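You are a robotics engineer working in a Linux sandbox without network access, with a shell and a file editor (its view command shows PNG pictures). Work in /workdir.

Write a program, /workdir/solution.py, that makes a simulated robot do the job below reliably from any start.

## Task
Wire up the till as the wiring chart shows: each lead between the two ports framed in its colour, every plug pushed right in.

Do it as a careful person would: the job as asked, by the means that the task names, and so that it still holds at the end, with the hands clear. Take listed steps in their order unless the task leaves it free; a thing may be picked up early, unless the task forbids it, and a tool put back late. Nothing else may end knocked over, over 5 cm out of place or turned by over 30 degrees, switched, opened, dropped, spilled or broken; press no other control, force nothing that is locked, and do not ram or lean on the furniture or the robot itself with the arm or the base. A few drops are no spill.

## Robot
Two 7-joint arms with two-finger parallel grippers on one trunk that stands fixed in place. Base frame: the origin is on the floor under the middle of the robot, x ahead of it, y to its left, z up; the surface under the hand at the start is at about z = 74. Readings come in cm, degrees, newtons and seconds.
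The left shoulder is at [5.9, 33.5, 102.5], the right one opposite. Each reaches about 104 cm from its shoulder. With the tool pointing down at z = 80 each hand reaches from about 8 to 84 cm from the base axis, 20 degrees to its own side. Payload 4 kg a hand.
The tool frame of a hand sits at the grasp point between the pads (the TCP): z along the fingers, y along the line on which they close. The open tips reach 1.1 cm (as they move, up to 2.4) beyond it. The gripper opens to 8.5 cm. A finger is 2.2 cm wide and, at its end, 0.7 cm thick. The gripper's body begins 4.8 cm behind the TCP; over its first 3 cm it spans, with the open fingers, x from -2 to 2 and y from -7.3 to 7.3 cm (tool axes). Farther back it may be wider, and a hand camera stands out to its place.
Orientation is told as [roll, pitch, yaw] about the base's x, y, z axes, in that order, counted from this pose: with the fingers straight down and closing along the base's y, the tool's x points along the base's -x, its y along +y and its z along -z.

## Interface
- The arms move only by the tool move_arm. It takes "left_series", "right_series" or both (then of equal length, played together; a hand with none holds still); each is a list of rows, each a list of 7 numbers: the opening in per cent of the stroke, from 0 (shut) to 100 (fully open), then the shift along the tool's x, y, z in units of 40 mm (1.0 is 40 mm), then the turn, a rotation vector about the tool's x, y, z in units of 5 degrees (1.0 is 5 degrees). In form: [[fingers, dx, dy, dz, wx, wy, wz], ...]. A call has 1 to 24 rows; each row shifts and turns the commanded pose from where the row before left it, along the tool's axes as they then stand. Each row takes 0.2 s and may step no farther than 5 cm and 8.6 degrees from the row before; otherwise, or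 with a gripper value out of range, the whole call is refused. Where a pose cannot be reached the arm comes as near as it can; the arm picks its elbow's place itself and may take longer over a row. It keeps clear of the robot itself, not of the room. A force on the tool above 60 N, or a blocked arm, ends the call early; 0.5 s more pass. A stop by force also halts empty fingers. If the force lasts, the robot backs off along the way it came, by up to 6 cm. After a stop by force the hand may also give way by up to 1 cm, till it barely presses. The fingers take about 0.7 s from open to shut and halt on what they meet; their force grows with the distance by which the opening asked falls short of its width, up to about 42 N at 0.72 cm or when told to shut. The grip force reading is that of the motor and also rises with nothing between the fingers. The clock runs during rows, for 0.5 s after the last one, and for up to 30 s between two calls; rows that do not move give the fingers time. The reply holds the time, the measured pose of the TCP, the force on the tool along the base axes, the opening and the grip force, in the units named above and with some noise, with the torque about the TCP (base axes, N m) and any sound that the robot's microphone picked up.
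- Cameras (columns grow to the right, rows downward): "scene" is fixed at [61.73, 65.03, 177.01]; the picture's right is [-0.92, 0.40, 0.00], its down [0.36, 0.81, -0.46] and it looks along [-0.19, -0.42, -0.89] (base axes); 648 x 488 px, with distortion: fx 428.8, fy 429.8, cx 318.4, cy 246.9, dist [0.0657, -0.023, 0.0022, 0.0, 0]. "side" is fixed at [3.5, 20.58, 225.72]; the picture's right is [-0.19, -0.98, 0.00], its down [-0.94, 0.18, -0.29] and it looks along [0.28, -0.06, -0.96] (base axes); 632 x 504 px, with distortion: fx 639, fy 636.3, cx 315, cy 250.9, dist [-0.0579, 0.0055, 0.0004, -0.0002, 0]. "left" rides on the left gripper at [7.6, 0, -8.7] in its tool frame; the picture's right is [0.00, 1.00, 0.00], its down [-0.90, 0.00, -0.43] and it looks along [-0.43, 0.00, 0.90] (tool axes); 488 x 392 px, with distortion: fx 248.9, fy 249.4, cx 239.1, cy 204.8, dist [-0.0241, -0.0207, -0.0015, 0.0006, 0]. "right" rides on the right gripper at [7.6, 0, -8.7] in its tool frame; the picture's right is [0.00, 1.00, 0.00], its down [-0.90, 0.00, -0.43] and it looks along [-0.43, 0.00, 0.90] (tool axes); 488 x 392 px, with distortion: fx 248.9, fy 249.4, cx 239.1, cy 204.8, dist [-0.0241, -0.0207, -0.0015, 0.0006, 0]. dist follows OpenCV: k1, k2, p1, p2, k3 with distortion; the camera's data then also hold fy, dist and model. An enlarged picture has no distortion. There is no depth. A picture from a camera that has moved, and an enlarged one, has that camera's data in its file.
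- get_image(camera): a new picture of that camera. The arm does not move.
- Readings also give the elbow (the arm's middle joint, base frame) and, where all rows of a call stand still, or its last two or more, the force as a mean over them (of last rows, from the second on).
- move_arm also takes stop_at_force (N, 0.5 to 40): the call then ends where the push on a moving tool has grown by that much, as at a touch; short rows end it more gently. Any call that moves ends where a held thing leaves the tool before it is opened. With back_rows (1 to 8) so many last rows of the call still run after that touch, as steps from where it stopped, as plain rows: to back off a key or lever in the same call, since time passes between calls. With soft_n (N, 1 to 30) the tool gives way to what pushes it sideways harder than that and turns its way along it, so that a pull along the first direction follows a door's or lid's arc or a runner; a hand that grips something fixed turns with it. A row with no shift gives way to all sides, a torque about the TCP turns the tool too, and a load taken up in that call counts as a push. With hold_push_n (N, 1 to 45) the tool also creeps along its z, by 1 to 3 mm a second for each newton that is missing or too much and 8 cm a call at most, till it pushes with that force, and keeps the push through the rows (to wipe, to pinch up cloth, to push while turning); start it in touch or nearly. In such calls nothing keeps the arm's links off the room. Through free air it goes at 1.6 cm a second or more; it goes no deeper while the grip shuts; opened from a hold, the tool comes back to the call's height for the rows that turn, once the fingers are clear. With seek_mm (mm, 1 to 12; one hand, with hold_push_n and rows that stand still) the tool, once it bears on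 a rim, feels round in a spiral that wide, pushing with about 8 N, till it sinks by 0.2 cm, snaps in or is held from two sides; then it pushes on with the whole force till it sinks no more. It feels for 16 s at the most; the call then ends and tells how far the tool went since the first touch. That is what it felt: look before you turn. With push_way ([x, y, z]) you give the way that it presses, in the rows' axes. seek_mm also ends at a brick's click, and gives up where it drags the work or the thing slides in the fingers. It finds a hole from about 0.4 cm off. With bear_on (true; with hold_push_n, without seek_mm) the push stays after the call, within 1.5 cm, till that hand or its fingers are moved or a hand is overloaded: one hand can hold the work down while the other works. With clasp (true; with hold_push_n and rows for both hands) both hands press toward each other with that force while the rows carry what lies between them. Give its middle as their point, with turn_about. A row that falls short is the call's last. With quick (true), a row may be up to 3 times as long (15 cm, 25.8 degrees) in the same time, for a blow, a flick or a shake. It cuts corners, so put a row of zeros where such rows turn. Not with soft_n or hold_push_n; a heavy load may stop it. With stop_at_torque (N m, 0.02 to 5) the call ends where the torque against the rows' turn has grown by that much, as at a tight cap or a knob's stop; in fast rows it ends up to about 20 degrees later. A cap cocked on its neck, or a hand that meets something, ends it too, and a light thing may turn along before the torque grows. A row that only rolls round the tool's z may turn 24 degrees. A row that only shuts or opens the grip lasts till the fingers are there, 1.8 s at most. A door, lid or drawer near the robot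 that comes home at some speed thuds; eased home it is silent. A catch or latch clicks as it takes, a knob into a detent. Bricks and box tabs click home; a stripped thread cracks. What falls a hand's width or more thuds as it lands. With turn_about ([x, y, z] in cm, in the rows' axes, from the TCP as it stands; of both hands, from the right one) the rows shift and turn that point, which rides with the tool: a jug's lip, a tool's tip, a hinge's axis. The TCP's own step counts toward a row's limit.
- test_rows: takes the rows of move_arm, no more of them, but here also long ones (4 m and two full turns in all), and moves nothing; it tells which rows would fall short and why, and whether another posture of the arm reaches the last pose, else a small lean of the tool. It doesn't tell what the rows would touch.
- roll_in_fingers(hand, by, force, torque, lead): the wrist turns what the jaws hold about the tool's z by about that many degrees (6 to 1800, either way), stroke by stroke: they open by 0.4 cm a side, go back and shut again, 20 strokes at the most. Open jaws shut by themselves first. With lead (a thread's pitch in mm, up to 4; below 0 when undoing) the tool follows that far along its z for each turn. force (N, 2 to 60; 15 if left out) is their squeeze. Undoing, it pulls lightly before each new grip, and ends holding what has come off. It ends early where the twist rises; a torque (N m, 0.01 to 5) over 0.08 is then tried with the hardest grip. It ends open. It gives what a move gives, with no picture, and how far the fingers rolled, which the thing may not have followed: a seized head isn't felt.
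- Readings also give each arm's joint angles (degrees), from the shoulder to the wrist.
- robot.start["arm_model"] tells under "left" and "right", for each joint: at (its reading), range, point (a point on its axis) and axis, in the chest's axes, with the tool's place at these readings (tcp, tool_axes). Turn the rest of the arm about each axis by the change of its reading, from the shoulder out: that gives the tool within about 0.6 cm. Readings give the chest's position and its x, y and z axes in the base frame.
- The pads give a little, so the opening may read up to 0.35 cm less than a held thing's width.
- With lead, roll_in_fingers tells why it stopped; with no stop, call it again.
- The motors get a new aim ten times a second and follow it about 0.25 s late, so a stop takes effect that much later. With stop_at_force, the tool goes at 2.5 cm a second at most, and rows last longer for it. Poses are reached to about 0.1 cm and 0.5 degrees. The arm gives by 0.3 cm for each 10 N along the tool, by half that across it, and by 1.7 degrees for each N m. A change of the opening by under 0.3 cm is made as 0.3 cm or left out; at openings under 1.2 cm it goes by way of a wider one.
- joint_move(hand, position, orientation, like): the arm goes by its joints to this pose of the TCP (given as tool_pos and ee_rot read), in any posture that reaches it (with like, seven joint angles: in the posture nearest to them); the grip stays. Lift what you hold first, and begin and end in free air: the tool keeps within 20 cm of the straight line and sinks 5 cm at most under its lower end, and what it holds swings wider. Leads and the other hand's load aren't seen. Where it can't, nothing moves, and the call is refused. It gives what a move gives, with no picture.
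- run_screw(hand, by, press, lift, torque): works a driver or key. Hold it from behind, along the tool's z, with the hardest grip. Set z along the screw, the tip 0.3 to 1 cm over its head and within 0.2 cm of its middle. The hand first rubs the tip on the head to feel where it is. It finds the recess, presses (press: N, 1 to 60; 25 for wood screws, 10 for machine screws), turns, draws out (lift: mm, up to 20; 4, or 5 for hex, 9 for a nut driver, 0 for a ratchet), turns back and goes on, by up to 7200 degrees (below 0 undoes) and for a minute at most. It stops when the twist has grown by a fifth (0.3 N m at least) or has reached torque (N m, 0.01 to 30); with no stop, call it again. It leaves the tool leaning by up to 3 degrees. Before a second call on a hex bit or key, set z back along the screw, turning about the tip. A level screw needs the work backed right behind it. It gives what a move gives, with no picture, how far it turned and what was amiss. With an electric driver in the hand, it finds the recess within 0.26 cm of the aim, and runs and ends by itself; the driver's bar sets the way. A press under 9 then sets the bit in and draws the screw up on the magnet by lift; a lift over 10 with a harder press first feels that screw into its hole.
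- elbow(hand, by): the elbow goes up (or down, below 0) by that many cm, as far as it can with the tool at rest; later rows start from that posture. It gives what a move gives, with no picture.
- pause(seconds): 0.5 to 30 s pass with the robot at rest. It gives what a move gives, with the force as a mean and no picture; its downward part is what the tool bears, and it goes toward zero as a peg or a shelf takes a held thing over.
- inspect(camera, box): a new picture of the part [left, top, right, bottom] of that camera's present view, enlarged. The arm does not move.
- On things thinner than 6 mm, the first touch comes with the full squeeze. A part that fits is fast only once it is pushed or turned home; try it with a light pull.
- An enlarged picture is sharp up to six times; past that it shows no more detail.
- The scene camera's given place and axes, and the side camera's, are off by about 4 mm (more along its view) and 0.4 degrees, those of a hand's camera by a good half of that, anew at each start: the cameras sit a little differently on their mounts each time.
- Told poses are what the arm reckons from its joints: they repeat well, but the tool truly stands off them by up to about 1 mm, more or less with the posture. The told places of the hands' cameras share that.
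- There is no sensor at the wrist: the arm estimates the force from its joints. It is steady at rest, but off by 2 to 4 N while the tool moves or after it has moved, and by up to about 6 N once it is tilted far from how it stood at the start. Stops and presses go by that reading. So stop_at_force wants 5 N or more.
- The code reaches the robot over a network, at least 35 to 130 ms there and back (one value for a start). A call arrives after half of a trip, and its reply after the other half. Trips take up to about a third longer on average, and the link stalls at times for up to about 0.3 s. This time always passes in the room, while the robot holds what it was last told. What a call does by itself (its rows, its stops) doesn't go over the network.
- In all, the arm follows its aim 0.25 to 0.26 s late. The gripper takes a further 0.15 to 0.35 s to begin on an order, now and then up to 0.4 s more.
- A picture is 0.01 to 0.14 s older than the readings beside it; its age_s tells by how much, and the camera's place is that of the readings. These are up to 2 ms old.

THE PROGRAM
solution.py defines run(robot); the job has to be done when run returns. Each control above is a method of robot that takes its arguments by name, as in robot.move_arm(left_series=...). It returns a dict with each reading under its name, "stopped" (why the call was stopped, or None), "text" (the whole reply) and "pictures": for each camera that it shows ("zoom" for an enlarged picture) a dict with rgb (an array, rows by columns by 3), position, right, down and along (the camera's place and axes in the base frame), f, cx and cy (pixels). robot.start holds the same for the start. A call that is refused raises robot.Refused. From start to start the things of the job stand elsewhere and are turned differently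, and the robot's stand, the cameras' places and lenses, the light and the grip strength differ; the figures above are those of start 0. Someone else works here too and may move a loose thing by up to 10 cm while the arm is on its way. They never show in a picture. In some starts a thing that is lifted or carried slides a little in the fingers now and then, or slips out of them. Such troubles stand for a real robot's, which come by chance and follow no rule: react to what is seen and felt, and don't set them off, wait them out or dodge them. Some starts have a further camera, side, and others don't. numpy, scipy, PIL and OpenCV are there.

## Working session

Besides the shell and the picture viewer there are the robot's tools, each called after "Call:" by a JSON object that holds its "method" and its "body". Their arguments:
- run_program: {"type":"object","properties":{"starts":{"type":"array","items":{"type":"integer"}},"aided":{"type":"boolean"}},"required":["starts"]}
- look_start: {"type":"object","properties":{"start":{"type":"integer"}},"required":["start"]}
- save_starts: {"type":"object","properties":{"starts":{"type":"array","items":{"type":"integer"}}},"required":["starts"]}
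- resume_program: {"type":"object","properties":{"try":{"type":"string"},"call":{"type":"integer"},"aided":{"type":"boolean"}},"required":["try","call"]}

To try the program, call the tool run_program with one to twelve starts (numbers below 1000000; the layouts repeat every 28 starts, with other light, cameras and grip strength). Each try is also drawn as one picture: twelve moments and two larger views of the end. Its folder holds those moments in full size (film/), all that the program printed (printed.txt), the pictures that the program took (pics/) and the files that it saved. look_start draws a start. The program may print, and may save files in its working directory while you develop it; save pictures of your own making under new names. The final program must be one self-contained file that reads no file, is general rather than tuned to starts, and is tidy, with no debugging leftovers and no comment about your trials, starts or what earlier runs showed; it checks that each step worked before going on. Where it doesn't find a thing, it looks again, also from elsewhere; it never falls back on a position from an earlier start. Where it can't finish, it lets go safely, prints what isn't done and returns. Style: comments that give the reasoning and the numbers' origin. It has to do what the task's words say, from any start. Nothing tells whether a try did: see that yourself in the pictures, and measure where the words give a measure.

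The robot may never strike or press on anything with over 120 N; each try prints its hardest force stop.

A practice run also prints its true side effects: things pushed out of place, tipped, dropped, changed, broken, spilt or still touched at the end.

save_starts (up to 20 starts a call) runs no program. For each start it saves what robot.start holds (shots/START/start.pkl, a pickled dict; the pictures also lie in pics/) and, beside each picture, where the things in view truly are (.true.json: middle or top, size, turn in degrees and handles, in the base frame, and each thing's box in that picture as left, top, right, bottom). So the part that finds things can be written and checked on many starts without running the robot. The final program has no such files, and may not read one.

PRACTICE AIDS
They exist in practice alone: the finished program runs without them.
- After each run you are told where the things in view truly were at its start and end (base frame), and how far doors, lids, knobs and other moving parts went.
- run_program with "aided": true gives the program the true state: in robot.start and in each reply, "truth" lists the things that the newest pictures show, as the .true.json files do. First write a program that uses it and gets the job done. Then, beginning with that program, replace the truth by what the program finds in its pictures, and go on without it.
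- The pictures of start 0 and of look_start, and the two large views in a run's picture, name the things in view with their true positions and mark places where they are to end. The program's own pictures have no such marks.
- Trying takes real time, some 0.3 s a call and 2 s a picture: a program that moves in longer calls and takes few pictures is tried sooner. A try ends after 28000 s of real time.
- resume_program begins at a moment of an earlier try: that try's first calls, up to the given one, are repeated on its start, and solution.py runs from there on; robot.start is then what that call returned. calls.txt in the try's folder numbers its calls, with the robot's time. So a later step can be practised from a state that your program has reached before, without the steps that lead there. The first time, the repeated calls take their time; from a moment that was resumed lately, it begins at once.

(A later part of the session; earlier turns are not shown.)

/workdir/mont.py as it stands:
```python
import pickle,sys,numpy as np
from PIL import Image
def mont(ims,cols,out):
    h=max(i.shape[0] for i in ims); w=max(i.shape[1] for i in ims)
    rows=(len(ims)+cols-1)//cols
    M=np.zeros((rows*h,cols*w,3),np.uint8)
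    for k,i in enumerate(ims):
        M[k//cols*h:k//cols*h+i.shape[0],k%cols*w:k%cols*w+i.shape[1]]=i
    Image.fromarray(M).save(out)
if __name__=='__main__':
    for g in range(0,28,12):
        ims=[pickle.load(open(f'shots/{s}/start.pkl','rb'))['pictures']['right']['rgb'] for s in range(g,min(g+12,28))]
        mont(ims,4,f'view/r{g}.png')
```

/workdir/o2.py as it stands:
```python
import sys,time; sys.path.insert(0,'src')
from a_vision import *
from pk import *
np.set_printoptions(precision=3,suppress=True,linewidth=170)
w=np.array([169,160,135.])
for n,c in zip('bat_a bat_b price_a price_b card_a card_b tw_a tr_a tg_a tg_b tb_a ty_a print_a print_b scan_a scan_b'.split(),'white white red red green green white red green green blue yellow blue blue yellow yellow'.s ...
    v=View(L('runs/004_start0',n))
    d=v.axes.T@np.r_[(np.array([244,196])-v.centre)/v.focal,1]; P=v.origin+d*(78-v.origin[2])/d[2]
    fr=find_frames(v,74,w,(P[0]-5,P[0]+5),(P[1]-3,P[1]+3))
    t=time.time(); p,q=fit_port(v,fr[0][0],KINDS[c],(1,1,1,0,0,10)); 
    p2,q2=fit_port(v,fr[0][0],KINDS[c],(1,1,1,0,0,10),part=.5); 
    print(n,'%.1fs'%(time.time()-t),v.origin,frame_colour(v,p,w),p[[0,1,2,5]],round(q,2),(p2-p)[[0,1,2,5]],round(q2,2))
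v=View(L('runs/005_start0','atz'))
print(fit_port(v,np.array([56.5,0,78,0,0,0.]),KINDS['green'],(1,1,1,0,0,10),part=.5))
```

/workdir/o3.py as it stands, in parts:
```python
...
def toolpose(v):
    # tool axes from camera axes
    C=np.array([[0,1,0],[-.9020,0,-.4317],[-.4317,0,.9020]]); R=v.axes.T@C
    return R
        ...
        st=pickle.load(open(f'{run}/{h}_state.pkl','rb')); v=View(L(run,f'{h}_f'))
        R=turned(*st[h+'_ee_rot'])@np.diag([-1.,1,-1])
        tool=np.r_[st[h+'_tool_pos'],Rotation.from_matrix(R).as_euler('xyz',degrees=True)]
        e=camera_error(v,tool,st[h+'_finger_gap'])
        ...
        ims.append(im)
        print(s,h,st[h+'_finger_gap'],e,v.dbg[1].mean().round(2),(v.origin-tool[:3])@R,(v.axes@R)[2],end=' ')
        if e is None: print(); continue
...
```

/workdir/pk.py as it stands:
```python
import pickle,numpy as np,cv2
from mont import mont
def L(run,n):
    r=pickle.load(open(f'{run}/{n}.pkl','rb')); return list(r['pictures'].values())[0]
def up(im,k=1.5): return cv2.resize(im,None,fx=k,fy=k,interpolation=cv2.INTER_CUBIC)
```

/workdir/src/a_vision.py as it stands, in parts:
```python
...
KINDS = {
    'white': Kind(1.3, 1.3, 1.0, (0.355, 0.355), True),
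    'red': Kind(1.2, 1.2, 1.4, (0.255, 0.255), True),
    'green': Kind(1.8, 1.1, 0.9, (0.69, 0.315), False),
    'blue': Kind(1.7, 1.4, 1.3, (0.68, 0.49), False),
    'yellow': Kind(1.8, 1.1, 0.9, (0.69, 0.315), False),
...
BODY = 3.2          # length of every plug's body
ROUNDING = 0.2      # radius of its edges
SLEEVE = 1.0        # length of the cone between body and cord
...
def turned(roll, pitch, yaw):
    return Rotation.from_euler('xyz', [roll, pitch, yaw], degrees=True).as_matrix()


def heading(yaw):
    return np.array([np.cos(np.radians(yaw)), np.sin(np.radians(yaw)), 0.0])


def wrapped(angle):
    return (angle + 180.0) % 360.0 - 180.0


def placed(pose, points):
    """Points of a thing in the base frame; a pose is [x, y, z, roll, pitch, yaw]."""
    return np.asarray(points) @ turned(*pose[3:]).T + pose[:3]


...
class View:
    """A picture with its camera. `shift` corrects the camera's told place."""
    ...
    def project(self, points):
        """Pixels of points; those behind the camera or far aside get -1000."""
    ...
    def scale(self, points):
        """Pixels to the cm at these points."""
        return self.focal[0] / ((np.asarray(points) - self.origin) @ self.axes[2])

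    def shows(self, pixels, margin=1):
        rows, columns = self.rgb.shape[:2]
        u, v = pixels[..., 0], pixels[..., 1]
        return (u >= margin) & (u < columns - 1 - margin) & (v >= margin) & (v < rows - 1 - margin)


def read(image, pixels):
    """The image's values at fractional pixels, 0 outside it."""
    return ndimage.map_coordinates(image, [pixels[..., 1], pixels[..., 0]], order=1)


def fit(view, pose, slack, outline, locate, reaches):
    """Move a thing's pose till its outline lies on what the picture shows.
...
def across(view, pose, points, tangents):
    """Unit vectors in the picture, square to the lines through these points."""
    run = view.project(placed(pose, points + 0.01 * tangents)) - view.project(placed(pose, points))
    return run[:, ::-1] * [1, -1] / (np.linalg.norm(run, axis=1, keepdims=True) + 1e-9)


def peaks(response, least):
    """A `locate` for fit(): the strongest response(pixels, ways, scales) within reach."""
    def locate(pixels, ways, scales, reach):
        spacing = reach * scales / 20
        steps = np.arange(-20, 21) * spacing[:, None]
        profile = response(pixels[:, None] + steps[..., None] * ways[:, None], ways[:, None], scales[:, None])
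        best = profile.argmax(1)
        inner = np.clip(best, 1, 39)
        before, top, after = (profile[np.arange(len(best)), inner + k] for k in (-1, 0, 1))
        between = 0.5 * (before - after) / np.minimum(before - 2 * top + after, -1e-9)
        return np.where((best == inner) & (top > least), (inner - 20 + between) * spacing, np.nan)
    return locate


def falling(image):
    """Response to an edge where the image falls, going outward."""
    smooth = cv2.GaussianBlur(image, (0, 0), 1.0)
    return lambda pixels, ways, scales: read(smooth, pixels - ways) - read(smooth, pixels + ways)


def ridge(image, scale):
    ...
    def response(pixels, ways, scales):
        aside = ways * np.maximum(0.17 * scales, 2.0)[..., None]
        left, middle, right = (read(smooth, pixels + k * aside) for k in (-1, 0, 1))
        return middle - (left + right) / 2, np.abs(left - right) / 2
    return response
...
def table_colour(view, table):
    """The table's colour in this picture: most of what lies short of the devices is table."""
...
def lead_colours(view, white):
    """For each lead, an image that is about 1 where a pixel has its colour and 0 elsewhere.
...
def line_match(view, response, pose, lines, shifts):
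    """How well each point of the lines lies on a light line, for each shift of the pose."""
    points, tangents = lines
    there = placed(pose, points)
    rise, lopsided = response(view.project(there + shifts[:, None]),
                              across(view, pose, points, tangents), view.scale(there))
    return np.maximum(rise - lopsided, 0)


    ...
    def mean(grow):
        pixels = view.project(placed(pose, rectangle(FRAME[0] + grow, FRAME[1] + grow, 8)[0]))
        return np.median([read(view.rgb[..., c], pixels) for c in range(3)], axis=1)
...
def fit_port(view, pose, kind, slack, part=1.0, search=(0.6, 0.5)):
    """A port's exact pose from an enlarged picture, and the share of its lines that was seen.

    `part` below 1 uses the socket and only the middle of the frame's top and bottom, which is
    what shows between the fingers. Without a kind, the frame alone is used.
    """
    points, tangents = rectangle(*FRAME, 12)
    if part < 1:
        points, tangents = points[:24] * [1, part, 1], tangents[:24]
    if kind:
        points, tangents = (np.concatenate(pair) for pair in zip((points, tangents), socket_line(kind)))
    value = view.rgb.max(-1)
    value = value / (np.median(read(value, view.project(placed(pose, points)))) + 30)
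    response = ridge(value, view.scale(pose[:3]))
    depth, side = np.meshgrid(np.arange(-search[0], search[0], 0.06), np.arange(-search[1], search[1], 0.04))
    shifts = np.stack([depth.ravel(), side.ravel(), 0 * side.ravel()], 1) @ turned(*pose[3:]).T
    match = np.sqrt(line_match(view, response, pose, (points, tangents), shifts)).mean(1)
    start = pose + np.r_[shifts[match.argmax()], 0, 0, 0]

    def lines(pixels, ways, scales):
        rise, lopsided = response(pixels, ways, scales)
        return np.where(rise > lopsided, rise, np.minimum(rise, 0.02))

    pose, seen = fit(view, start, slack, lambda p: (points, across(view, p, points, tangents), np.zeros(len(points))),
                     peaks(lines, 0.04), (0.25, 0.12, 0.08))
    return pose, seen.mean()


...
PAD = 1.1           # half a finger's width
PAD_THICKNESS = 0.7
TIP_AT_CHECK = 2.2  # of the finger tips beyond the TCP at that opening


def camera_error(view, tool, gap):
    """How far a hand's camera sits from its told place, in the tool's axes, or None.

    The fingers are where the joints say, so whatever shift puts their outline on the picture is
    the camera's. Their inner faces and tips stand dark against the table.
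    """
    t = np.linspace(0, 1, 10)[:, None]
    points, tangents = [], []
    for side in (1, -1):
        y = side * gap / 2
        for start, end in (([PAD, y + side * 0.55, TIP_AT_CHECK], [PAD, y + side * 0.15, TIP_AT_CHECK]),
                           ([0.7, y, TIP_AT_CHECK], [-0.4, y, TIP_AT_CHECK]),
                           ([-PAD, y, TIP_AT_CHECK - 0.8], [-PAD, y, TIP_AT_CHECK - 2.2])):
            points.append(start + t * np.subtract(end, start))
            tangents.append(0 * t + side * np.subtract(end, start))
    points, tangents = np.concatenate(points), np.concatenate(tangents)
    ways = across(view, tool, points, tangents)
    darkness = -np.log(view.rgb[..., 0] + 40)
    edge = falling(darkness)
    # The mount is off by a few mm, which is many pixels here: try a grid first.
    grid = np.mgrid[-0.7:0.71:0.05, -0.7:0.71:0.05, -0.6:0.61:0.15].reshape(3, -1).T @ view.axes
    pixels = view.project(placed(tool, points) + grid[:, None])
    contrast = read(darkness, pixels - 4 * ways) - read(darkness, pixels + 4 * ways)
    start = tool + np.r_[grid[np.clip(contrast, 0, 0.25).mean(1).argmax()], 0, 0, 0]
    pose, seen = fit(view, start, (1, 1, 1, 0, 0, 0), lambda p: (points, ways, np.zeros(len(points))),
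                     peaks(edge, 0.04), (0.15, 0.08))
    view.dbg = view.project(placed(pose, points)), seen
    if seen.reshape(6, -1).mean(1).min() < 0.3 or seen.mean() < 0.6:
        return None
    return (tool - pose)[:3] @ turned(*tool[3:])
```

View /workdir/view/a.png

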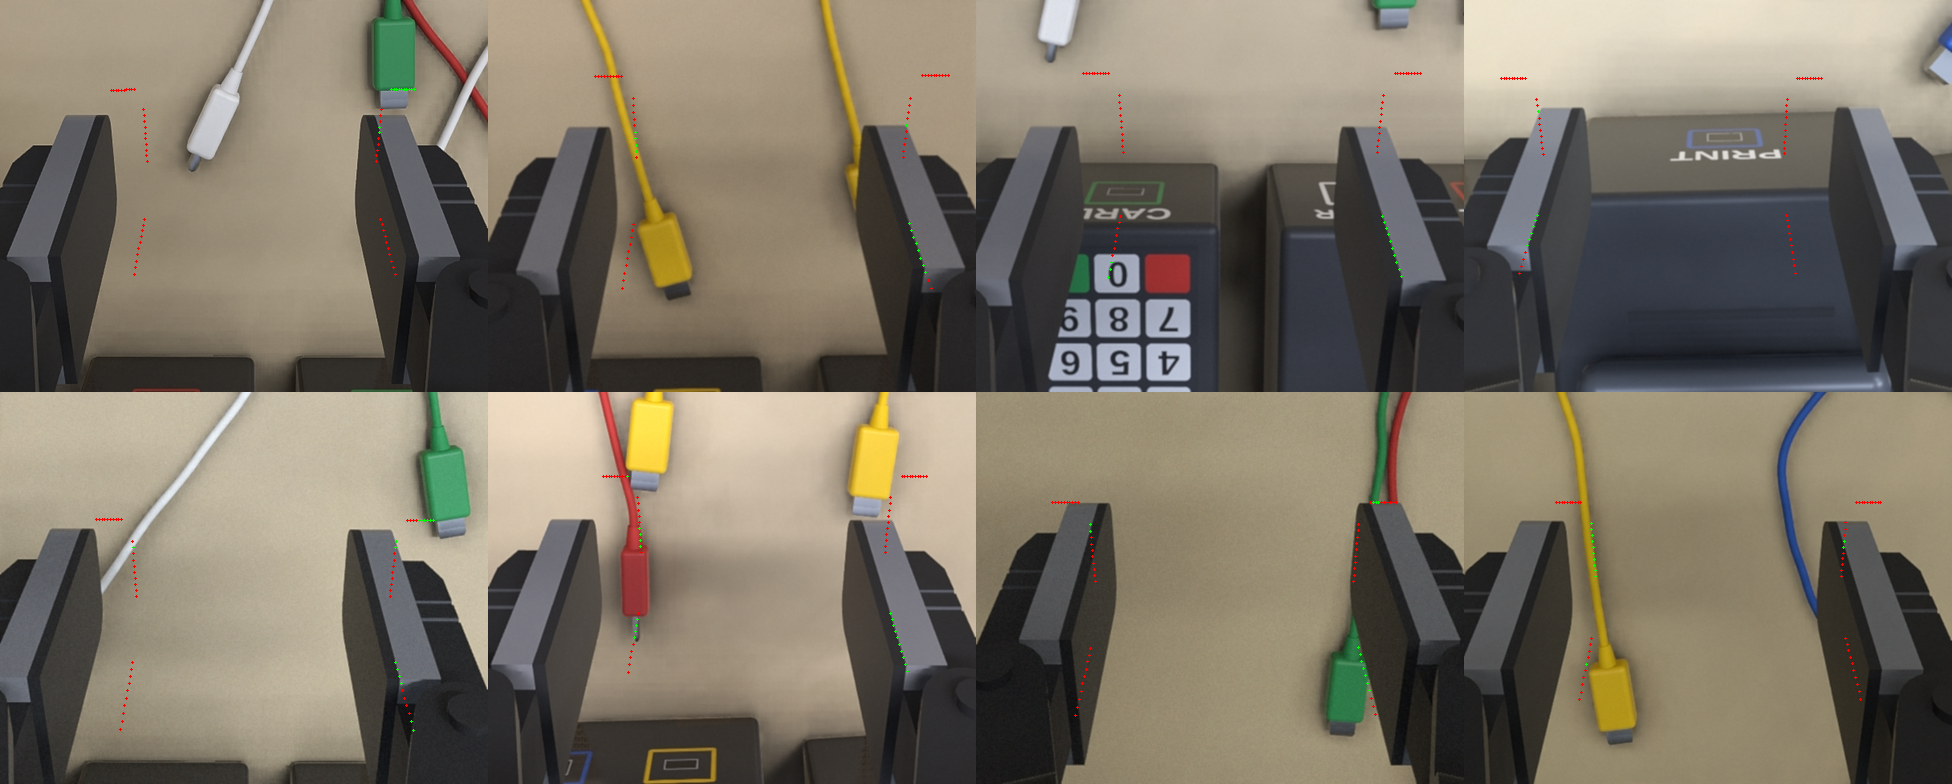

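```bash
cd /workdir; sed -i 's/tangents.append(0 \* t + side \* np.subtract(end, start))/tangents.append(0 * t + side * np.subtract(start, end))/' src/a_vision.py
python - <<'E'
import re
s=open('o3.py').read()
s=s.replace("R=turned(*st[h+'_ee_rot'])@np.diag([-1.,1,-1])","R=Rotation.from_matrix(toolpose(v)).as_matrix()").replace("tool=np.r_[st[h+'_tool_pos'],","tool=np.r_[v.origin-R@[7.58,0,-8.7],").replace(",(v.origin-tool[:3])@R,(v.axes@R)[2]","").replace("-.9020,0,-.4317],[-.4317,0,.9020","-.9026,0,-.4305],[-.4305,0,.9026")
open('o3.py','w').write(s)
E
python o3.py
```

```text
5 right 4.23 None 0.67 
5 left 4.32 None 0.83 
6 right 4.28 None 0.65 
6 left 4.23 None 0.67 
9 right 4.25 None 0.83 
9 left 4.28 None 0.67 
14 right 4.25 None 0.65 
14 left 4.32 None 0.67 
30 right 4.28 None 0.67 
30 left 4.23 None 0.77 
43 right 4.25 None 0.67 
43 left 4.25 None 0.72 
53 right 4.24 None 0.67 
53 left 4.32 None 0.67 
57 right 4.26 None 0.68 
57 left 4.26 None 0.75 
nan nan
numpy/_core/fromnumeric.py:3860: RuntimeWarning: Mean of empty slice.
  return _methods._mean(a, axis=axis, dtype=dtype,
numpy/_core/_methods.py:144: RuntimeWarning: invalid value encountered in scalar divide
  ret = ret.dtype.type(ret / rcount)
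numpy/_core/_methods.py:222: RuntimeWarning: Degrees of freedom <= 0 for slice
  ret = _var(a, axis=axis, dtype=dtype, out=out, ddof=ddof,
numpy/_core/_methods.py:180: RuntimeWarning: invalid value encountered in divide
  arrmean = um.true_divide(arrmean, div, out=arrmean,
numpy/_core/_methods.py:214: RuntimeWarning: invalid value encountered in scalar divide
  ret = ret.dtype.type(ret / rcount)
```

View /workdir/view/a.png

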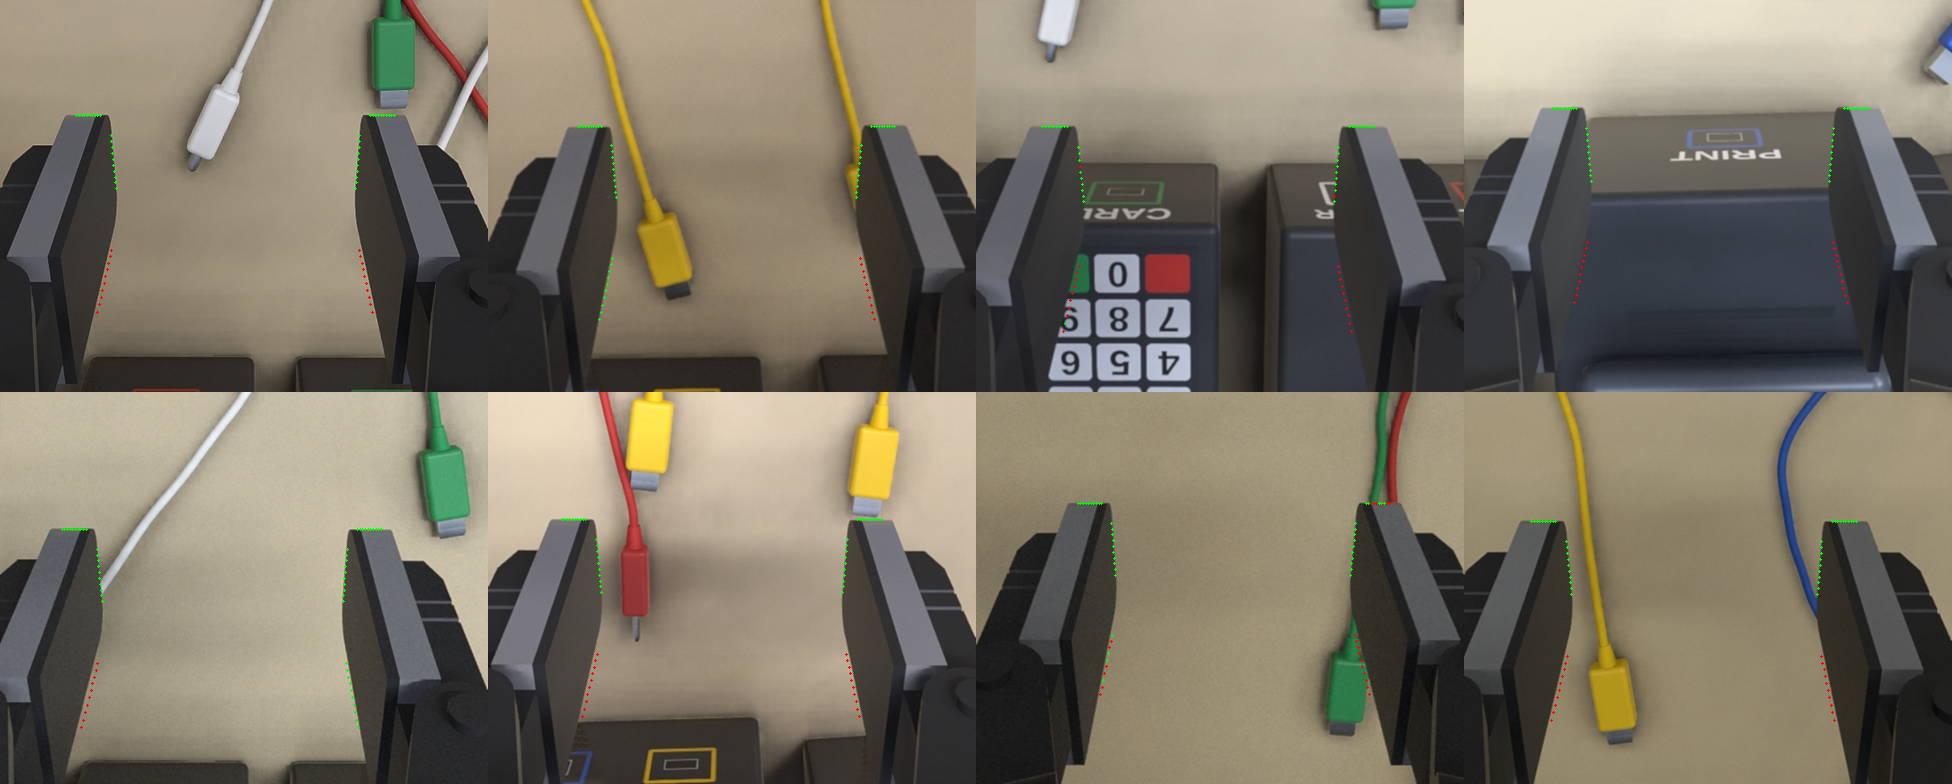

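```bash
cd /workdir; python - <<'E'
s=open('src/a_vision.py').read()
s=s.replace("(([PAD, y + side * 0.55, TIP_AT_CHECK], [PAD, y + side * 0.15, TIP_AT_CHECK]),","(([TIP_FLAT, y + side * 0.55, TIP_AT_CHECK], [TIP_FLAT, y + side * 0.15, TIP_AT_CHECK]),")
s=s.replace("([0.7, y, TIP_AT_CHECK], [-0.4, y, TIP_AT_CHECK])","([0.5, y, TIP_AT_CHECK], [-0.4, y, TIP_AT_CHECK])")
s=s.replace("PAD_THICKNESS = 0.7\n","PAD_THICKNESS = 0.7\nTIP_FLAT = 0.8      # half the width of its end, between the rounded corners\n")
s=s.replace("    view.dbg = view.project(placed(pose, points)), seen\n","    view.dbg = view.project(placed(pose, points)), seen, (tool - pose)[:3] @ turned(*tool[3:])\n")
open('src/a_vision.py','w').write(s)
E
cat > o4.py <<'E'
import sys,time; sys.path.insert(0,'src')
import a_vision as A
from a_vision import *
from pk import *
np.set_printoptions(precision=3,suppress=True,linewidth=170)
def toolpose(v):
    C=np.array([[0,1,0],[-.9026,0,-.4305],[-.4305,0,.9026]]); return Rotation.from_matrix(v.axes.T@C).as_matrix()
for tf in (0.5,0.65,0.8,0.95):
  A.TIP_FLAT=tf; E=[];Q=[]
  for s in (5,9,14,30,43):
    for h in ('right','left'):
        run=f'runs/008_start{s}'
        st=pickle.load(open(f'{run}/{h}_state.pkl','rb')); v=View(L(run,f'{h}_f')); R=toolpose(v)
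        tool=np.r_[v.origin-R@[7.58,0,-8.7],Rotation.from_matrix(R).as_euler('xyz',degrees=True)]
        camera_error(v,tool,st[h+'_finger_gap']); E.append(v.dbg[2]); Q.append(v.dbg[1].reshape(6,-1).mean(1))
  print(tf,np.mean(E,0),np.std(E,0),np.mean(Q,0))
E
python o4.py
```

```text
0.5 [-0.369  0.023 -0.069] [0.164 0.173 0.159] [0.96 0.97 0.   1.   0.91 0.1 ]
0.65 [-0.199  0.029 -0.097] [0.146 0.18  0.182] [0.96 0.91 0.27 1.   0.99 0.26]
0.8 [-0.059  0.028 -0.081] [0.138 0.181 0.175] [0.96 1.   0.95 1.   1.   0.99]
0.95 [ 0.037  0.028 -0.006] [0.137 0.18  0.174] [0.95 1.   0.96 1.   0.99 0.98]
```

```bash
cd /workdir; sed -i 's/^TIP_FLAT = 0.8 /TIP_FLAT = 0.88/' src/a_vision.py; python o3.py 2>&1 | cut -c1-150
```

```text
Traceback (most recent call last):
  File "/workdir/o3.py", line 19, in <module>
    for p,ok in zip(*v.dbg): cv2.circle(im,tuple(int(round(x)) for x in p),1,(0,255,0) if ok else (255,0,0),-1)
        ^^^^
ValueError: too many values to unpack (expected 2)
```

```bash
cd /workdir; sed -i 's/zip(\*v.dbg)/zip(*v.dbg[:2])/' o3.py; python o3.py 2>&1 | cut -c1-150
```

```text
5 right 4.23 [-0.21   0.104  0.002] 1.0 [78.32 78.01 78.32 78.11 78.38 78.43 78.01 77.98 78.19 78.63 78.   77.98]
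5 left 4.32 [ 0.091 -0.128 -0.131] 1.0 [78.03 78.07 78.02 77.94 77.94 78.26 78.32 78.3  77.86 78.19 77.9 ]
6 right 4.28 None 0.72 
6 left 4.23 None 0.83 
9 right 4.25 [0.11  0.343 0.175] 0.98 [78.4  78.51 78.27 78.21 78.32 78.4  78.51 78.4  78.42 78.13 77.9 ]
9 left 4.28 [0.006 0.138 0.057] 1.0 [78.19 78.22 78.22 78.18 78.12 78.44 78.29 78.4  78.17 78.22 78.19 78.36]
14 right 4.25 [-0.114 -0.281 -0.297] 0.87 [77.97 78.49 78.03 77.92 78.37 78.36 78.42 77.95 78.   77.92 78.41 78.1  77.85]
14 left 4.32 [-0.037  0.193  0.164] 1.0 [78.1  78.08 78.06 78.13 78.16 78.07 77.88 77.81 78.13 78.12]
30 right 4.28 [ 0.293 -0.185  0.037] 1.0 [78.22 78.3  78.3  78.1  78.22 77.96 78.17 78.45 77.7  78.32 78.29]
30 left 4.23 [-0.025  0.124 -0.217] 1.0 [77.93 78.27 78.23 78.22 78.1  77.82 78.07 77.89 78.02 77.93 78.19 78.02]
43 right 4.25 [-0.119  0.031  0.113] 0.98 [78.2  78.18 78.33 78.33 78.2  78.28 78.5  77.81 77.9  78.04 77.81 77.85]
43 left 4.25 [-0.081 -0.058 -0.309] 1.0 [78.64 78.48 78.03 77.98 78.03 78.39 78.02 77.94 78.23 78.02 78.12]
53 right 4.24 None 0.73 
53 left 4.32 None 0.83 
57 right 4.26 [ 0.284 -0.271 -0.38 ] 0.88 [78.11 78.12 78.17 78.18 78.14 78.24 78.26 78.2  78.01 77.95 78.36]
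57 left 4.26 [ 0.078  0.156 -0.322] 0.95 [78.25 78.17 78.47 77.8  78.27 78.2  78.24]
[ 0.023  0.014 -0.092] [0.149 0.189 0.198]
```

```bash
cd /workdir; python - <<'E'
s=open('src/a_vision.py').read()
a=s.index('def peaks('); b=s.index('def falling(')
s=s[:a]+'''def peaks(response, least):
    """A `locate` for fit(): the middle of the strongest response(pixels, ways, scales) in reach."""
    def locate(pixels, ways, scales, reach):
        ticks = np.arange(-reach - 0.15, reach + 0.151, 0.01)
        steps = ticks * scales[:, None]
        profile = response(pixels[:, None] + steps[..., None] * ways[:, None], ways[:, None], scales[:, None])
        best = np.where(np.abs(ticks) <= reach, profile, -np.inf).argmax(1)[:, None]
        top = np.take_along_axis(profile, best, 1)
        over = profile - top / 2
        dips = np.cumsum(over <= 0, 1)
        hump = np.maximum(over, 0) * (dips == np.take_along_axis(dips, best, 1)) + 1e-12
        return np.where(top[:, 0] > least, (hump * steps).sum(1) / hump.sum(1), np.nan)
    return locate


'''+s[b:]
s=s.replace('''    def lines(pixels, ways, scales):
        rise, lopsided = response(pixels, ways, scales)
        return np.where(rise > lopsided, rise, np.minimum(rise, 0.02))

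''','').replace('peaks(lines, 0.04)','peaks(response, 0.04)')
s=s.replace("return middle - (left + right) / 2, np.abs(left - right) / 2","return middle - np.maximum(left, right)")
s=s.replace('''    rise, lopsided = response(view.project(there + shifts[:, None]),
                              across(view, pose, points, tangents), view.scale(there))
    return np.maximum(rise - lopsided, 0)''','''    ways = across(view, pose, points, tangents)
    return np.maximum(response(view.project(there + shifts[:, None]), ways, view.scale(there)), 0)''')
open('src/a_vision.py','w').write(s)
s=open('o2.py').read()
s=s.replace("v=View(L('runs/004_start0',n))","v=View(L('runs/004_start0',n),np.array([0,0,-.4]))").replace("v=View(L('runs/005_start0','atz'))","v=View(L('runs/005_start0','atz'),np.array([0,0,-.4]))")
s=s.replace("    t=time.time()","    if not fr: print(n,'none'); continue\n    t=time.time()")
open('o2.py','w').write(s)
E
python o2.py; python o3.py | cut -c1-150
```

```text
bat_a 0.1s [ 39.43 -38.57  86.36] white [ 55.122 -39.92   78.081  -3.094] 1.0 [ 0.012  0.002 -0.006  0.347] 1.0
bat_b none
price_a 0.0s [ 39.42 -29.36  86.22] red [ 54.562 -30.689  78.071   0.836] 1.0 [ 0.002 -0.    -0.001 -0.156] 1.0
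price_b none
card_a 0.1s [ 39.52 -20.49  86.31] green [ 56.002 -20.563  78.113  -0.745] 1.0 [ 0.018  0.003 -0.009  0.016] 1.0
card_b 0.0s [ 37.44 -14.5   86.22] green [ 56.011 -20.523  78.031  -0.591] 0.89 [-0.014  0.001  0.006 -0.351] 1.0
tw_a 0.1s [39.51 -9.01 86.33] white [ 56.064 -11.091  78.058  -0.561] 1.0 [ 0.012 -0.002 -0.006 -0.106] 1.0
tr_a 0.0s [39.46 -4.56 86.27] red [56.074 -5.598 78.058 -0.507] 1.0 [ 0.014 -0.003 -0.007 -0.083] 1.0
tg_a 0.0s [39.5   0.06 86.23] green [56.142 -0.059 78.04  -0.348] 1.0 [-0.07   0.     0.033 -0.08 ] 1.0
tg_b 0.1s [37.5   6.06 86.36] white [59.355 -1.349 78.121 20.553] 0.19 [-2.006  0.587  0.802  1.468] 0.25
tb_a 0.1s [39.5   4.53 86.38] blue [56.082  5.359 78.095 -0.688] 1.0 [ 0.006  0.009 -0.003  0.438] 1.0
ty_a 0.0s [39.36  8.93 86.24] yellow [56.025 10.944 78.056 -0.679] 1.0 [-0.046  0.002  0.022  0.773] 1.0
print_a 0.0s [38.45 22.45 86.38] blue [55.587 22.314 77.717 -0.305] 1.0 [-0.022  0.005  0.01   0.058] 1.0
print_b 0.0s [36.39 28.37 86.22] blue [ 59.878  22.014  77.694 -23.918] 0.28 [-1.944  0.046  0.705  8.75 ] 0.36
scan_a 0.1s [38.55 34.83 86.18] yellow [54.713 36.714 77.776  1.049] 1.0 [ 0.001  0.007 -0.001  0.361] 1.0
scan_b 0.0s [36.64 41.13 86.36] yellow [54.701 36.778 77.799  0.987] 1.0 [-0.001 -0.003  0.001 -0.41 ] 1.0
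(array([55.957, -0.119, 78.204,  0.   ,  0.   , -0.458]), np.float64(0.7857142857142857))
5 right 4.23 [-0.212  0.104  0.   ] 1.0 [78.31 78.22 78.32 78.14 78.36 78.32 78.2  78.02 78.29 78.23 78.05 78.11]
5 left 4.32 [ 0.089 -0.128 -0.129] 1.0 [78.07 78.28 78.27 78.16 78.15 78.1  78.21 78.15 78.   77.97 78.01]
6 right 4.28 None 0.7 
6 left 4.23 None 0.82 
9 right 4.25 [0.115 0.343 0.176] 0.98 [78.28 78.34 78.27 78.26 78.36 78.36 78.32 78.28 78.3  78.35 78.2 ]
9 left 4.28 [0.007 0.138 0.058] 1.0 [78.24 78.21 78.25 78.18 78.15 78.26 78.22 78.27 78.13 78.24 78.33 78.24]
14 right 4.25 [-0.116 -0.282 -0.297] 0.85 [78.12 78.08 78.13 78.07 77.97 78.13 78.09 78.1  78.06 78.03 78.   78.12 78.11 78.05]
14 left 4.32 [-0.036  0.193  0.163] 1.0 [78.08 78.1  78.05 78.09 78.09 78.14 78.08 78.   78.12 78.12]
30 right 4.28 [ 0.293 -0.184  0.036] 1.0 [78.19 78.18 78.23 78.14 78.19 78.15 78.13 78.2  78.15 78.22 78.18]
30 left 4.23 [-0.026  0.123 -0.216] 1.0 [78.03 78.14 78.05 78.02 78.1  77.92 77.97 78.11 78.02 77.91 78.23 78.13]
43 right 4.25 [-0.119  0.031  0.116] 0.98 [78.29 78.32 78.31 78.2  78.3  78.25 78.17 78.07 78.06 78.29 78.06 78.14]
43 left 4.25 [-0.08  -0.058 -0.311] 1.0 [78.28 78.19 78.11 78.1  78.2  78.19 78.19 78.11 78.18 78.22 78.13]
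53 right 4.24 None 0.72 
53 left 4.32 None 0.82 
57 right 4.26 [ 0.283 -0.271 -0.378] 0.88 [78.22 78.22 78.31 78.21 77.99 78.2  78.27 78.09 78.01 78.08 78.18]
57 left 4.26 [ 0.079  0.155 -0.32 ] 0.92 [78.18 78.15 78.11 78.06 78.29 78.15 78.33]
[ 0.023  0.014 -0.092] [0.149 0.189 0.197]
```

```bash
cd /workdir; sed -i 's/^TIP_AT_CHECK = 2.2 /TIP_AT_CHECK = 2.33/' src/a_vision.py; cat >> src/a_vision.py <<'E'


# ---------------------------------------------------------------- plugs
# A plug's pose: the middle of its body's front, with x along the tip.


def flat(along, aside):
    """A grid of points in a plug's middle plane."""
    return np.array([[x, y, 0.0] for x in along for y in aside])


def find_plugs(view, mask, kind, table, places):
    """Rough poses and scores of the plugs lying at any of these places, the clearest first.

    A plug is a block of its colour with none of it on either side, and a cord at one end only.
    """
    places = np.c_[places, np.full(len(places), table + kind.height / 2)]
    thick = cv2.GaussianBlur(mask, (0, 0), 0.25 * view.focal[0] / (view.origin[2] - table))
    places = places[read(thick, view.project(places)) > 0.5]
    if not len(places):
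        return []
    length = np.linspace(-1.3, 1.3, 6)
    parts = (flat(length, (-0.33 * kind.width, 0, 0.33 * kind.width)),
             flat(length, (-kind.width / 2 - 0.55, kind.width / 2 + 0.55)),
             flat((-2.1, -2.5, -2.9, -3.3), (0,)),
             flat((2.3, 2.8, 3.3), (0,)))
    yaws = np.arange(-180, 180, 6.0)
    scores = []
    for yaw in yaws:
        body, flanks, cord, ahead = (read(mask, view.project(places[:, None] + part @ turned(0, 0, yaw).T)).mean(1)
                                     for part in parts)
        scores.append((body - 0.6 * flanks + 0.25 * (cord - ahead)) * (body > 0.55))
    best, turn = np.max(scores, 0), yaws[np.argmax(scores, 0)]
    found = []
    while best.max() > 0.6:
        i = best.argmax()
        found.append((np.r_[places[i] + BODY / 2 * heading(turn[i]), 0, 0, turn[i]], best[i]))
        gone = np.abs((places - places[i]) @ turned(0, 0, turn[i]))
        best[(gone[:, 0] < 2.8) & (gone[:, 1] < kind.width * 0.8)] = 0
    return found


def plug_corners(kind):
    """Centres of the eight balls whose hull is the plug's body."""
    y, z = kind.width / 2 - ROUNDING, kind.height / 2 - ROUNDING
    return np.array([[x, sy * y, sz * z] for x in (-ROUNDING, ROUNDING - BODY) for sy in (1, -1) for sz in (1, -1)])


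def plug_outline(view, pose, kind):
    """Points along the silhouette of a plug's body and sleeve, as fit() wants them."""
    corners = plug_corners(kind)
    pixels = view.project(placed(pose, corners))
    ring = cv2.convexHull(pixels.astype(np.float32), returnPoints=False).ravel()
    points, tangents = [], []
    for a, b in zip(corners[ring], corners[np.roll(ring, -1)]):
        count = max(2, int(np.linalg.norm(b - a) / 0.12))
        points.append(a + np.linspace(0, 1, count)[:, None] * (b - a))
        tangents.append(np.tile(b - a, (count, 1)))
    points, tangents = np.concatenate(points), np.concatenate(tangents)
    # The sleeve covers the middle of the rear edge.
    keep = (points[:, 0] > 0.3 - BODY) | (np.abs(points[:, 1]) > 0.45)
    points, tangents = points[keep], tangents[keep]
    ways = across(view, pose, points, tangents)
    ways *= np.sign(((view.project(placed(pose, points)) - pixels.mean(0)) * ways).sum(1))[:, None]
    # The sleeve narrows from 0.8 to 0.55 cm, and its end is a step down to the cord.
    back = np.linspace(0.6, 0.9, 4)
    axis = np.tile(flat(-BODY - back * SLEEVE, (0,)), (2, 1))
    sides = across(view, pose, axis, np.repeat([[1.0, 0, 0], [-1.0, 0, 0]], len(back), axis=0))
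    return (np.concatenate([points, axis]), np.concatenate([ways, sides]),
            np.concatenate([np.full(len(points), ROUNDING), np.tile(0.4 - 0.125 * back, 2)]))


def fit_plug(view, mask, pose, kind, slack, reaches=(0.4, 0.2, 0.1)):
    """A plug's exact pose from its silhouette, and the share of the silhouette that fits."""
    pose, seen = fit(view, pose, slack, lambda p: plug_outline(view, p, kind), peaks(falling(mask), 0.08), reaches)
    points, ways, radii = plug_outline(view, pose, kind)
    view.dbg = view.project(placed(pose, points)) + ways * (radii * view.scale(placed(pose, points)))[:, None], seen
    return pose, seen.mean()
E
cat > o5.py <<'E'
import sys,time,json,glob; sys.path.insert(0,'src')
from a_vision import *
from pk import *
np.set_printoptions(precision=2,suppress=True,linewidth=170)
ims=[]
for s in range(28):
    d=pickle.load(open(f'shots/{s}/start.pkl','rb'))
    T={}
    for f in glob.glob(f'shots/{s}/pics/*.true.json'):
        for t in json.load(open(f))['things']:
            if 'plug' in t['name']: T[(t['name'],tuple(t['centre']))]=t
    out=[]
    for h in('right','left'):
        v=View(d['pictures'][h]); w=table_colour(v,74); t0=time.time(); M=lead_colours(v,w)
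        xm=max(t['centre'][0] for t in T.values())+4
        P=np.mgrid[25:xm:.15,-60:60:.15].reshape(2,-1).T
        px=v.project(np.c_[P,0*P[:,0]+74.6]); P=P[v.shows(px,12)&(px[:,1]<235)]
        for c,k in KINDS.items():
            tr=[t for t in T.values() if t['name'].startswith(c)]
            vis=[t for t in tr if v.shows(v.project(np.array(t['centre'])),20) and v.project(np.array(t['centre']))[1]<230]
            for p,sc in find_plugs(v,M[c],k,74,P):
                cen=p[:3]+heading(p[5])*(k.tip-4.2)/2
                t=min(tr,key=lambda t:np.linalg.norm(cen-t['centre'])); e=np.linalg.norm(cen-t['centre']); ey=wrapped(p[5]-t['yaw']-90)
                if t in vis: vis.remove(t)
                if e>1.2 or abs(ey)>12 or sc<.8: out.append('%s %s e%.1f a%.0f s%.2f'%(h[0],c,e,ey,sc))
            for t in vis: out.append(f'{h[0]} MISS {c} {t["centre"]}')
    print(s,'%.1fs'%(time.time()-t0),out)
E
python o5.py
```

```text
0 1.2s ['r blue e1.3 a-153 s0.65', 'l white e53.8 a20 s0.82', 'l white e52.3 a-178 s0.75', 'l white e51.8 a8 s0.70', 'l white e53.2 a-166 s0.68', 'l white e62.3 a8 s0.68', 'l white e62.9 a26 s0.68', 'l white e2.7 a-172 s0.67', 'l white e62.0 a-154 s0.63']
1 0.9s ['l white e66.8 a-10 s0.84', 'l white e68.7 a-22 s0.83', 'l white e71.8 a164 s0.82', 'l white e61.5 a-178 s0.82', 'l white e64.2 a170 s0.76', 'l white e59.8 a-4 s0.76', 'l white e57.8 a-10 s0.75', 'l white e2.8 a164 s0.73', 'l white e72.8 a-172 s0.73', 'l white e72.7 a-148 s0.65']
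2 1.1s ['r white e47.6 a-40 s0.95', 'r white e49.7 a-58 s0.90', 'r white e48.6 a-52 s0.85', 'r white e2.6 a170 s0.82', 'r white e2.6 a170 s0.79', 'r yellow e50.7 a106 s0.92', 'r yellow e53.2 a-80 s0.86', 'l white e57.6 a-46 s1.04', 'l white e48.0 a-46 s0.97', 'l white e61.1 a134 s0.93', 'l white e49.9 a-52 s0.92', 'l white e58.1 a146 s0.91', 'l white e60.0 a-40 s0.89', 'l white e49.1 a-34 s0.88', 'l white e52.4 a134 s0.88', 'l white e61.3 a158 s0.85', 'l white e54.7 a110 s0.85', 'l white e57.6 a80 s0.78', 'l white e60.3 a-172 s0.72', 'l yellow e18.8 a-44 s0.64']
3 0.7s ['r white e2.3 a169 s0.77', 'r white e2.2 a169 s0.76', 'r yellow e52.9 a-74 s0.89', 'r yellow e50.2 a112 s0.87', 'l white e65.8 a-23 s0.70', 'l white e66.8 a157 s0.62', 'l white e76.2 a169 s0.61', 'l white e75.5 a-17 s0.61']
4 1.0s ['r white e2.3 a173 s0.85', 'r white e2.3 a173 s0.79', 'r yellow e49.1 a28 s0.90', 'r yellow e52.7 a-74 s0.85', 'r yellow e50.2 a112 s0.84', 'r yellow e52.5 a178 s0.65', 'l white e59.3 a5 s0.68', 'l white e71.4 a173 s0.65', 'l white e69.6 a11 s0.64', 'l white e73.0 a-169 s0.63', 'l yellow e21.1 a106 s0.66']
5 1.3s ['l white e49.0 a58 s0.90', 'l white e47.9 a-134 s0.83', 'l white e46.6 a-116 s0.77', 'l white e2.5 a172 s0.77', 'l white e46.1 a-128 s0.76', 'l white e48.3 a-176 s0.75', 'l white e56.7 a40 s0.72', 'l white e56.5 a64 s0.68', 'l white e57.6 a52 s0.63']
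6 1.0s ['l yellow e0.2 a0 s0.76']
7 1.3s ['r yellow e62.8 a10 s0.89', 'r yellow e68.1 a-92 s0.85', 'r yellow e63.8 a94 s0.82', 'r yellow e65.8 a-2 s0.61', 'l white e63.3 a-15 s0.73', 'l white e73.4 a-9 s0.70', 'l white e74.4 a165 s0.64', 'l white e63.5 a171 s0.62']
8 0.9s ['r yellow e65.3 a6 s0.87', 'r yellow e72.8 a-96 s0.85', 'r yellow e66.3 a90 s0.81', 'r yellow e69.4 a-72 s0.79', 'r yellow e70.5 a-6 s0.63', 'r yellow e67.8 a-6 s0.61', 'l white e68.8 a-8 s0.65', 'l white e59.1 a-8 s0.65', 'l white e60.3 a-26 s0.64', 'l white e70.2 a172 s0.62', 'l white e62.0 a160 s0.61']
9 1.0s ['r yellow e67.9 a-89 s0.93', 'r yellow e61.5 a13 s0.90', 'r yellow e62.8 a103 s0.81', 'r yellow e64.0 a157 s0.65', 'r yellow e66.0 a7 s0.64', 'r yellow e67.6 a7 s0.60']
10 0.7s ['r white e30.5 a-90 s0.93', 'r white e57.8 a174 s0.88', 'r white e32.0 a90 s0.88', 'r white e55.6 a-6 s0.87', 'r white e56.3 a0 s0.83', 'r white e32.8 a72 s0.83', 'r white e2.5 a168 s0.80', 'r white e34.5 a96 s0.79', 'r white e2.6 a-175 s0.73', 'r white e48.1 a-72 s0.68', 'r white e36.1 a90 s0.65', 'r white e57.6 a78 s0.65', 'r white e47.8 a-114 s0.62', 'r yellow e65.2 a76 s0.86', 'r yellow e65.2 a-20 s0.76', 'r yellow e66.5 a4 s0.69']
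11 1.1s ['l white e54.5 a47 s1.01', 'l white e49.4 a-145 s0.91', 'l white e52.7 a-139 s0.91', 'l white e50.1 a35 s0.91', 'l white e63.0 a47 s0.88', 'l white e60.5 a-145 s0.87', 'l white e50.3 a-175 s0.86', 'l white e61.2 a35 s0.84', 'l white e59.5 a-139 s0.81', 'l white e52.3 a161 s0.81', 'l white e55.7 a107 s0.68']
12 1.9s ['r white e41.0 a156 s1.05', 'r white e38.4 a-18 s1.01', 'r white e46.0 a24 s0.98', 'r white e36.7 a-156 s0.91', 'r white e20.4 a149 s0.87', 'r white e21.5 a120 s0.87', 'r white e35.5 a30 s0.82', 'r white e35.6 a12 s0.79', 'r white e2.1 a-168 s0.76', 'r white e16.6 a-55 s0.74', 'r white e34.9 a18 s0.73', 'r white e32.4 a-60 s0.70', 'r white e35.0 a-138 s0.67', 'r white e41.8 a126 s0.65', 'r white e19.1 a149 s0.62', 'r white e20.7 a-103 s0.62', 'r yellow e69.4 a92 s0.85', 'r yellow e68.9 a8 s0.79', 'r yellow e74.5 a74 s0.79', 'r yellow e77.6 a74 s0.79', 'r yellow e72.1 a-40 s0.72', 'r yellow e70.8 a164 s0.71', 'r yellow e74.0 a8 s0.63', 'r yellow e77.3 a8 s0.62', 'r yellow e70.5 a134 s0.61', 'l white e43.9 a120 s0.80', 'l white e58.3 a-54 s0.80', 'l white e66.1 a120 s0.78', 'l white e36.4 a-66 s0.76', 'l white e61.8 a-42 s0.67', 'l white e38.8 a102 s0.63', 'l white e41.3 a-66 s0.60']
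13 0.9s []
14 1.7s ['r white e62.0 a-7 s1.11', 'r white e62.0 a113 s1.00', 'r white e59.4 a-55 s0.99', 'r white e58.7 a173 s0.97', 'r white e58.8 a-19 s0.91', 'r white e66.1 a-151 s0.90', 'r white e60.9 a167 s0.89', 'r white e59.4 a-169 s0.84', 'r white e33.6 a-115 s0.83', 'r white e64.0 a-121 s0.80', 'r white e64.1 a65 s0.80', 'r white e3.0 a-169 s0.78', 'r white e2.9 a-169 s0.76', 'r white e54.3 a-103 s0.76', 'r white e38.8 a119 s0.75', 'r white e40.7 a53 s0.71', 'r white e61.5 a53 s0.69', 'r white e58.8 a-97 s0.66', 'r white e36.3 a-139 s0.66', 'r white e39.5 a-169 s0.64', 'r white e57.1 a-127 s0.63', 'r white e63.0 a83 s0.62', 'r white e34.5 a-121 s0.62', 'r white e35.0 a-91 s0.62', 'r white e59.6 a95 s0.60', 'r yellow e60.1 a4 s0.85', 'r yellow e61.0 a82 s0.80', 'r yellow e66.3 a-74 s0.79', 'r yellow e63.6 a-68 s0.76', 'r yellow e64.9 a148 s0.69', 'r yellow e61.4 a16 s0.68', 'r yellow e63.1 a148 s0.67', 'r yellow e68.3 a22 s0.67', 'r yellow e67.2 a-8 s0.60', 'l white e61.6 a-7 s1.09', 'l white e70.9 a-7 s1.03', 'l white e59.4 a-55 s0.97', 'l white e60.7 a167 s0.96', 'l white e61.7 a113 s0.95', 'l white e68.4 a173 s0.94', 'l white e69.8 a-175 s0.93', 'l white e58.5 a173 s0.92', 'l white e58.8 a-175 s0.92', 'l white e65.8 a-151 s0.90', 'l white e69.1 a5 s0.86', 'l white e91.4 a65 s0.85', 'l white e63.8 a-121 s0.81', 'l white e56.9 a-109 s0.76', 'l white e81.8 a-109 s0.75', 'l white e65.7 a59 s0.70', 'l white e88.4 a-103 s0.68', 'l white e84.4 a-103 s0.62', 'l blue e1.1 a171 s0.90']
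15 1.0s ['r yellow e76.4 a-95 s0.93', 'r yellow e71.0 a91 s0.86', 'r yellow e73.7 a67 s0.79', 'r yellow e70.9 a139 s0.76', 'r yellow e73.2 a145 s0.61', 'l white e61.1 a4 s0.85', 'l white e59.7 a-170 s0.75', 'l white e60.7 a178 s0.73', 'l white e70.3 a4 s0.73', 'l white e60.4 a166 s0.71', 'l white e70.2 a172 s0.71', 'l white e59.8 a-2 s0.70']
16 1.4s ['r yellow e74.4 a-75 s0.88', 'r yellow e68.5 a117 s0.85', 'r yellow e71.0 a87 s0.79', 'r yellow e70.1 a147 s0.75', 'r yellow e74.8 a153 s0.70', 'r yellow e72.4 a153 s0.70', 'l white e60.1 a3 s1.08', 'l white e50.0 a3 s1.03', 'l white e60.5 a-177 s0.98', 'l white e51.7 a165 s0.96', 'l white e54.2 a135 s0.95', 'l white e59.6 a-165 s0.94', 'l white e49.9 a-9 s0.92', 'l white e60.5 a171 s0.92', 'l white e59.8 a-153 s0.91', 'l white e50.0 a15 s0.90', 'l white e59.8 a-171 s0.90', 'l white e58.1 a-129 s0.87', 'l white e56.4 a111 s0.79', 'l white e42.8 a93 s0.74', 'l white e2.5 a-177 s0.69', 'l white e33.8 a-87 s0.68']
17 0.6s ['r white e44.6 a-22 s0.70', 'r white e46.4 a152 s0.68', 'r yellow e53.0 a-9 s0.87', 'r yellow e59.5 a-111 s0.85', 'r yellow e54.1 a69 s0.80', 'r yellow e56.8 a45 s0.79', 'l yellow e16.8 a21 s0.69']
18 0.8s ['r white e2.6 a168 s0.80', 'r white e2.4 a-172 s0.69']
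19 0.9s ['r white e2.3 a167 s0.78']
20 0.8s ['r white e2.7 a-169 s0.77', 'r yellow e73.5 a113 s0.87', 'l white e63.4 a-37 s0.91', 'l white e53.3 a-43 s0.87', 'l white e64.9 a137 s0.85', 'l white e64.5 a131 s0.82', 'l white e63.6 a149 s0.81', 'l white e53.6 a131 s0.75', 'l white e55.1 a143 s0.69', 'l white e54.1 a-49 s0.67']
21 1.2s ['l white e56.9 a-2 s0.78', 'l white e47.1 a10 s0.74', 'l white e57.6 a-170 s0.69', 'l white e59.0 a-176 s0.65', 'l white e50.4 a-14 s0.61']
22 1.4s ['r white e55.9 a-2 s1.11', 'r white e46.2 a-2 s1.10', 'r white e52.1 a-56 s1.06', 'r white e49.0 a178 s1.04', 'r white e58.2 a178 s0.96', 'r white e47.6 a-14 s0.94', 'r white e57.8 a-146 s0.94', 'r white e56.0 a-170 s0.93', 'r white e36.3 a82 s0.91', 'r white e31.7 a-92 s0.90', 'r white e57.3 a166 s0.90', 'r white e46.6 a172 s0.90', 'r white e33.4 a-116 s0.89', 'r white e55.0 a112 s0.87', 'r white e34.3 a70 s0.82', 'r white e2.9 a-170 s0.72', 'r white e57.7 a82 s0.71', 'r white e49.1 a-80 s0.70', 'r red e2.3 a178 s0.68', 'r yellow e64.6 a-5 s0.84', 'r yellow e65.8 a73 s0.80', 'r yellow e66.1 a157 s0.67', 'l white e56.5 a-2 s0.72']
23 0.7s ['r white e2.2 a176 s0.68', 'r yellow e61.1 a85 s0.87', 'r yellow e65.6 a-95 s0.85', 'r yellow e60.7 a127 s0.75', 'r yellow e65.5 a127 s0.70', 'r yellow e63.6 a127 s0.70', 'l green e1.1 a9 s0.79']
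24 0.7s []
25 0.6s []
26 1.6s ['r yellow e71.2 a-94 s0.94', 'r yellow e66.0 a98 s0.87', 'r yellow e68.7 a122 s0.75', 'r yellow e71.5 a-94 s0.70', 'l white e49.7 a-69 s0.76', 'l white e56.7 a-147 s0.73', 'l white e56.5 a21 s0.73', 'l white e59.3 a111 s0.70', 'l white e57.6 a-165 s0.63', 'l white e75.6 a-69 s0.63', 'l white e85.1 a105 s0.62', 'l white e66.8 a21 s0.62']
27 0.8s ['r yellow e53.8 a42 s0.89', 'r yellow e54.9 a126 s0.85', 'r yellow e61.1 a-60 s0.85', 'r yellow e57.9 a-36 s0.79', 'r yellow e58.8 a30 s0.61']
```

```bash
cd /workdir; cat > o6.py <<'E'
import sys; sys.path.insert(0,'src')
from a_vision import *
from pk import *
ims=[]
for s,h in ((14,'right'),(12,'right'),(22,'right'),(16,'left')):
    d=pickle.load(open(f'shots/{s}/start.pkl','rb'))
    v=View(d['pictures'][h]); w=table_colour(v,74); M=lead_colours(v,w)
    ims+=[up(v.rgb[:260].astype(np.uint8),1.8),up(np.dstack([M['white'][:260]*255]*3).astype(np.uint8),1.8)]
mont(ims,2,'view/a.png')
E
python o6.py
```

```text
(no output)
```

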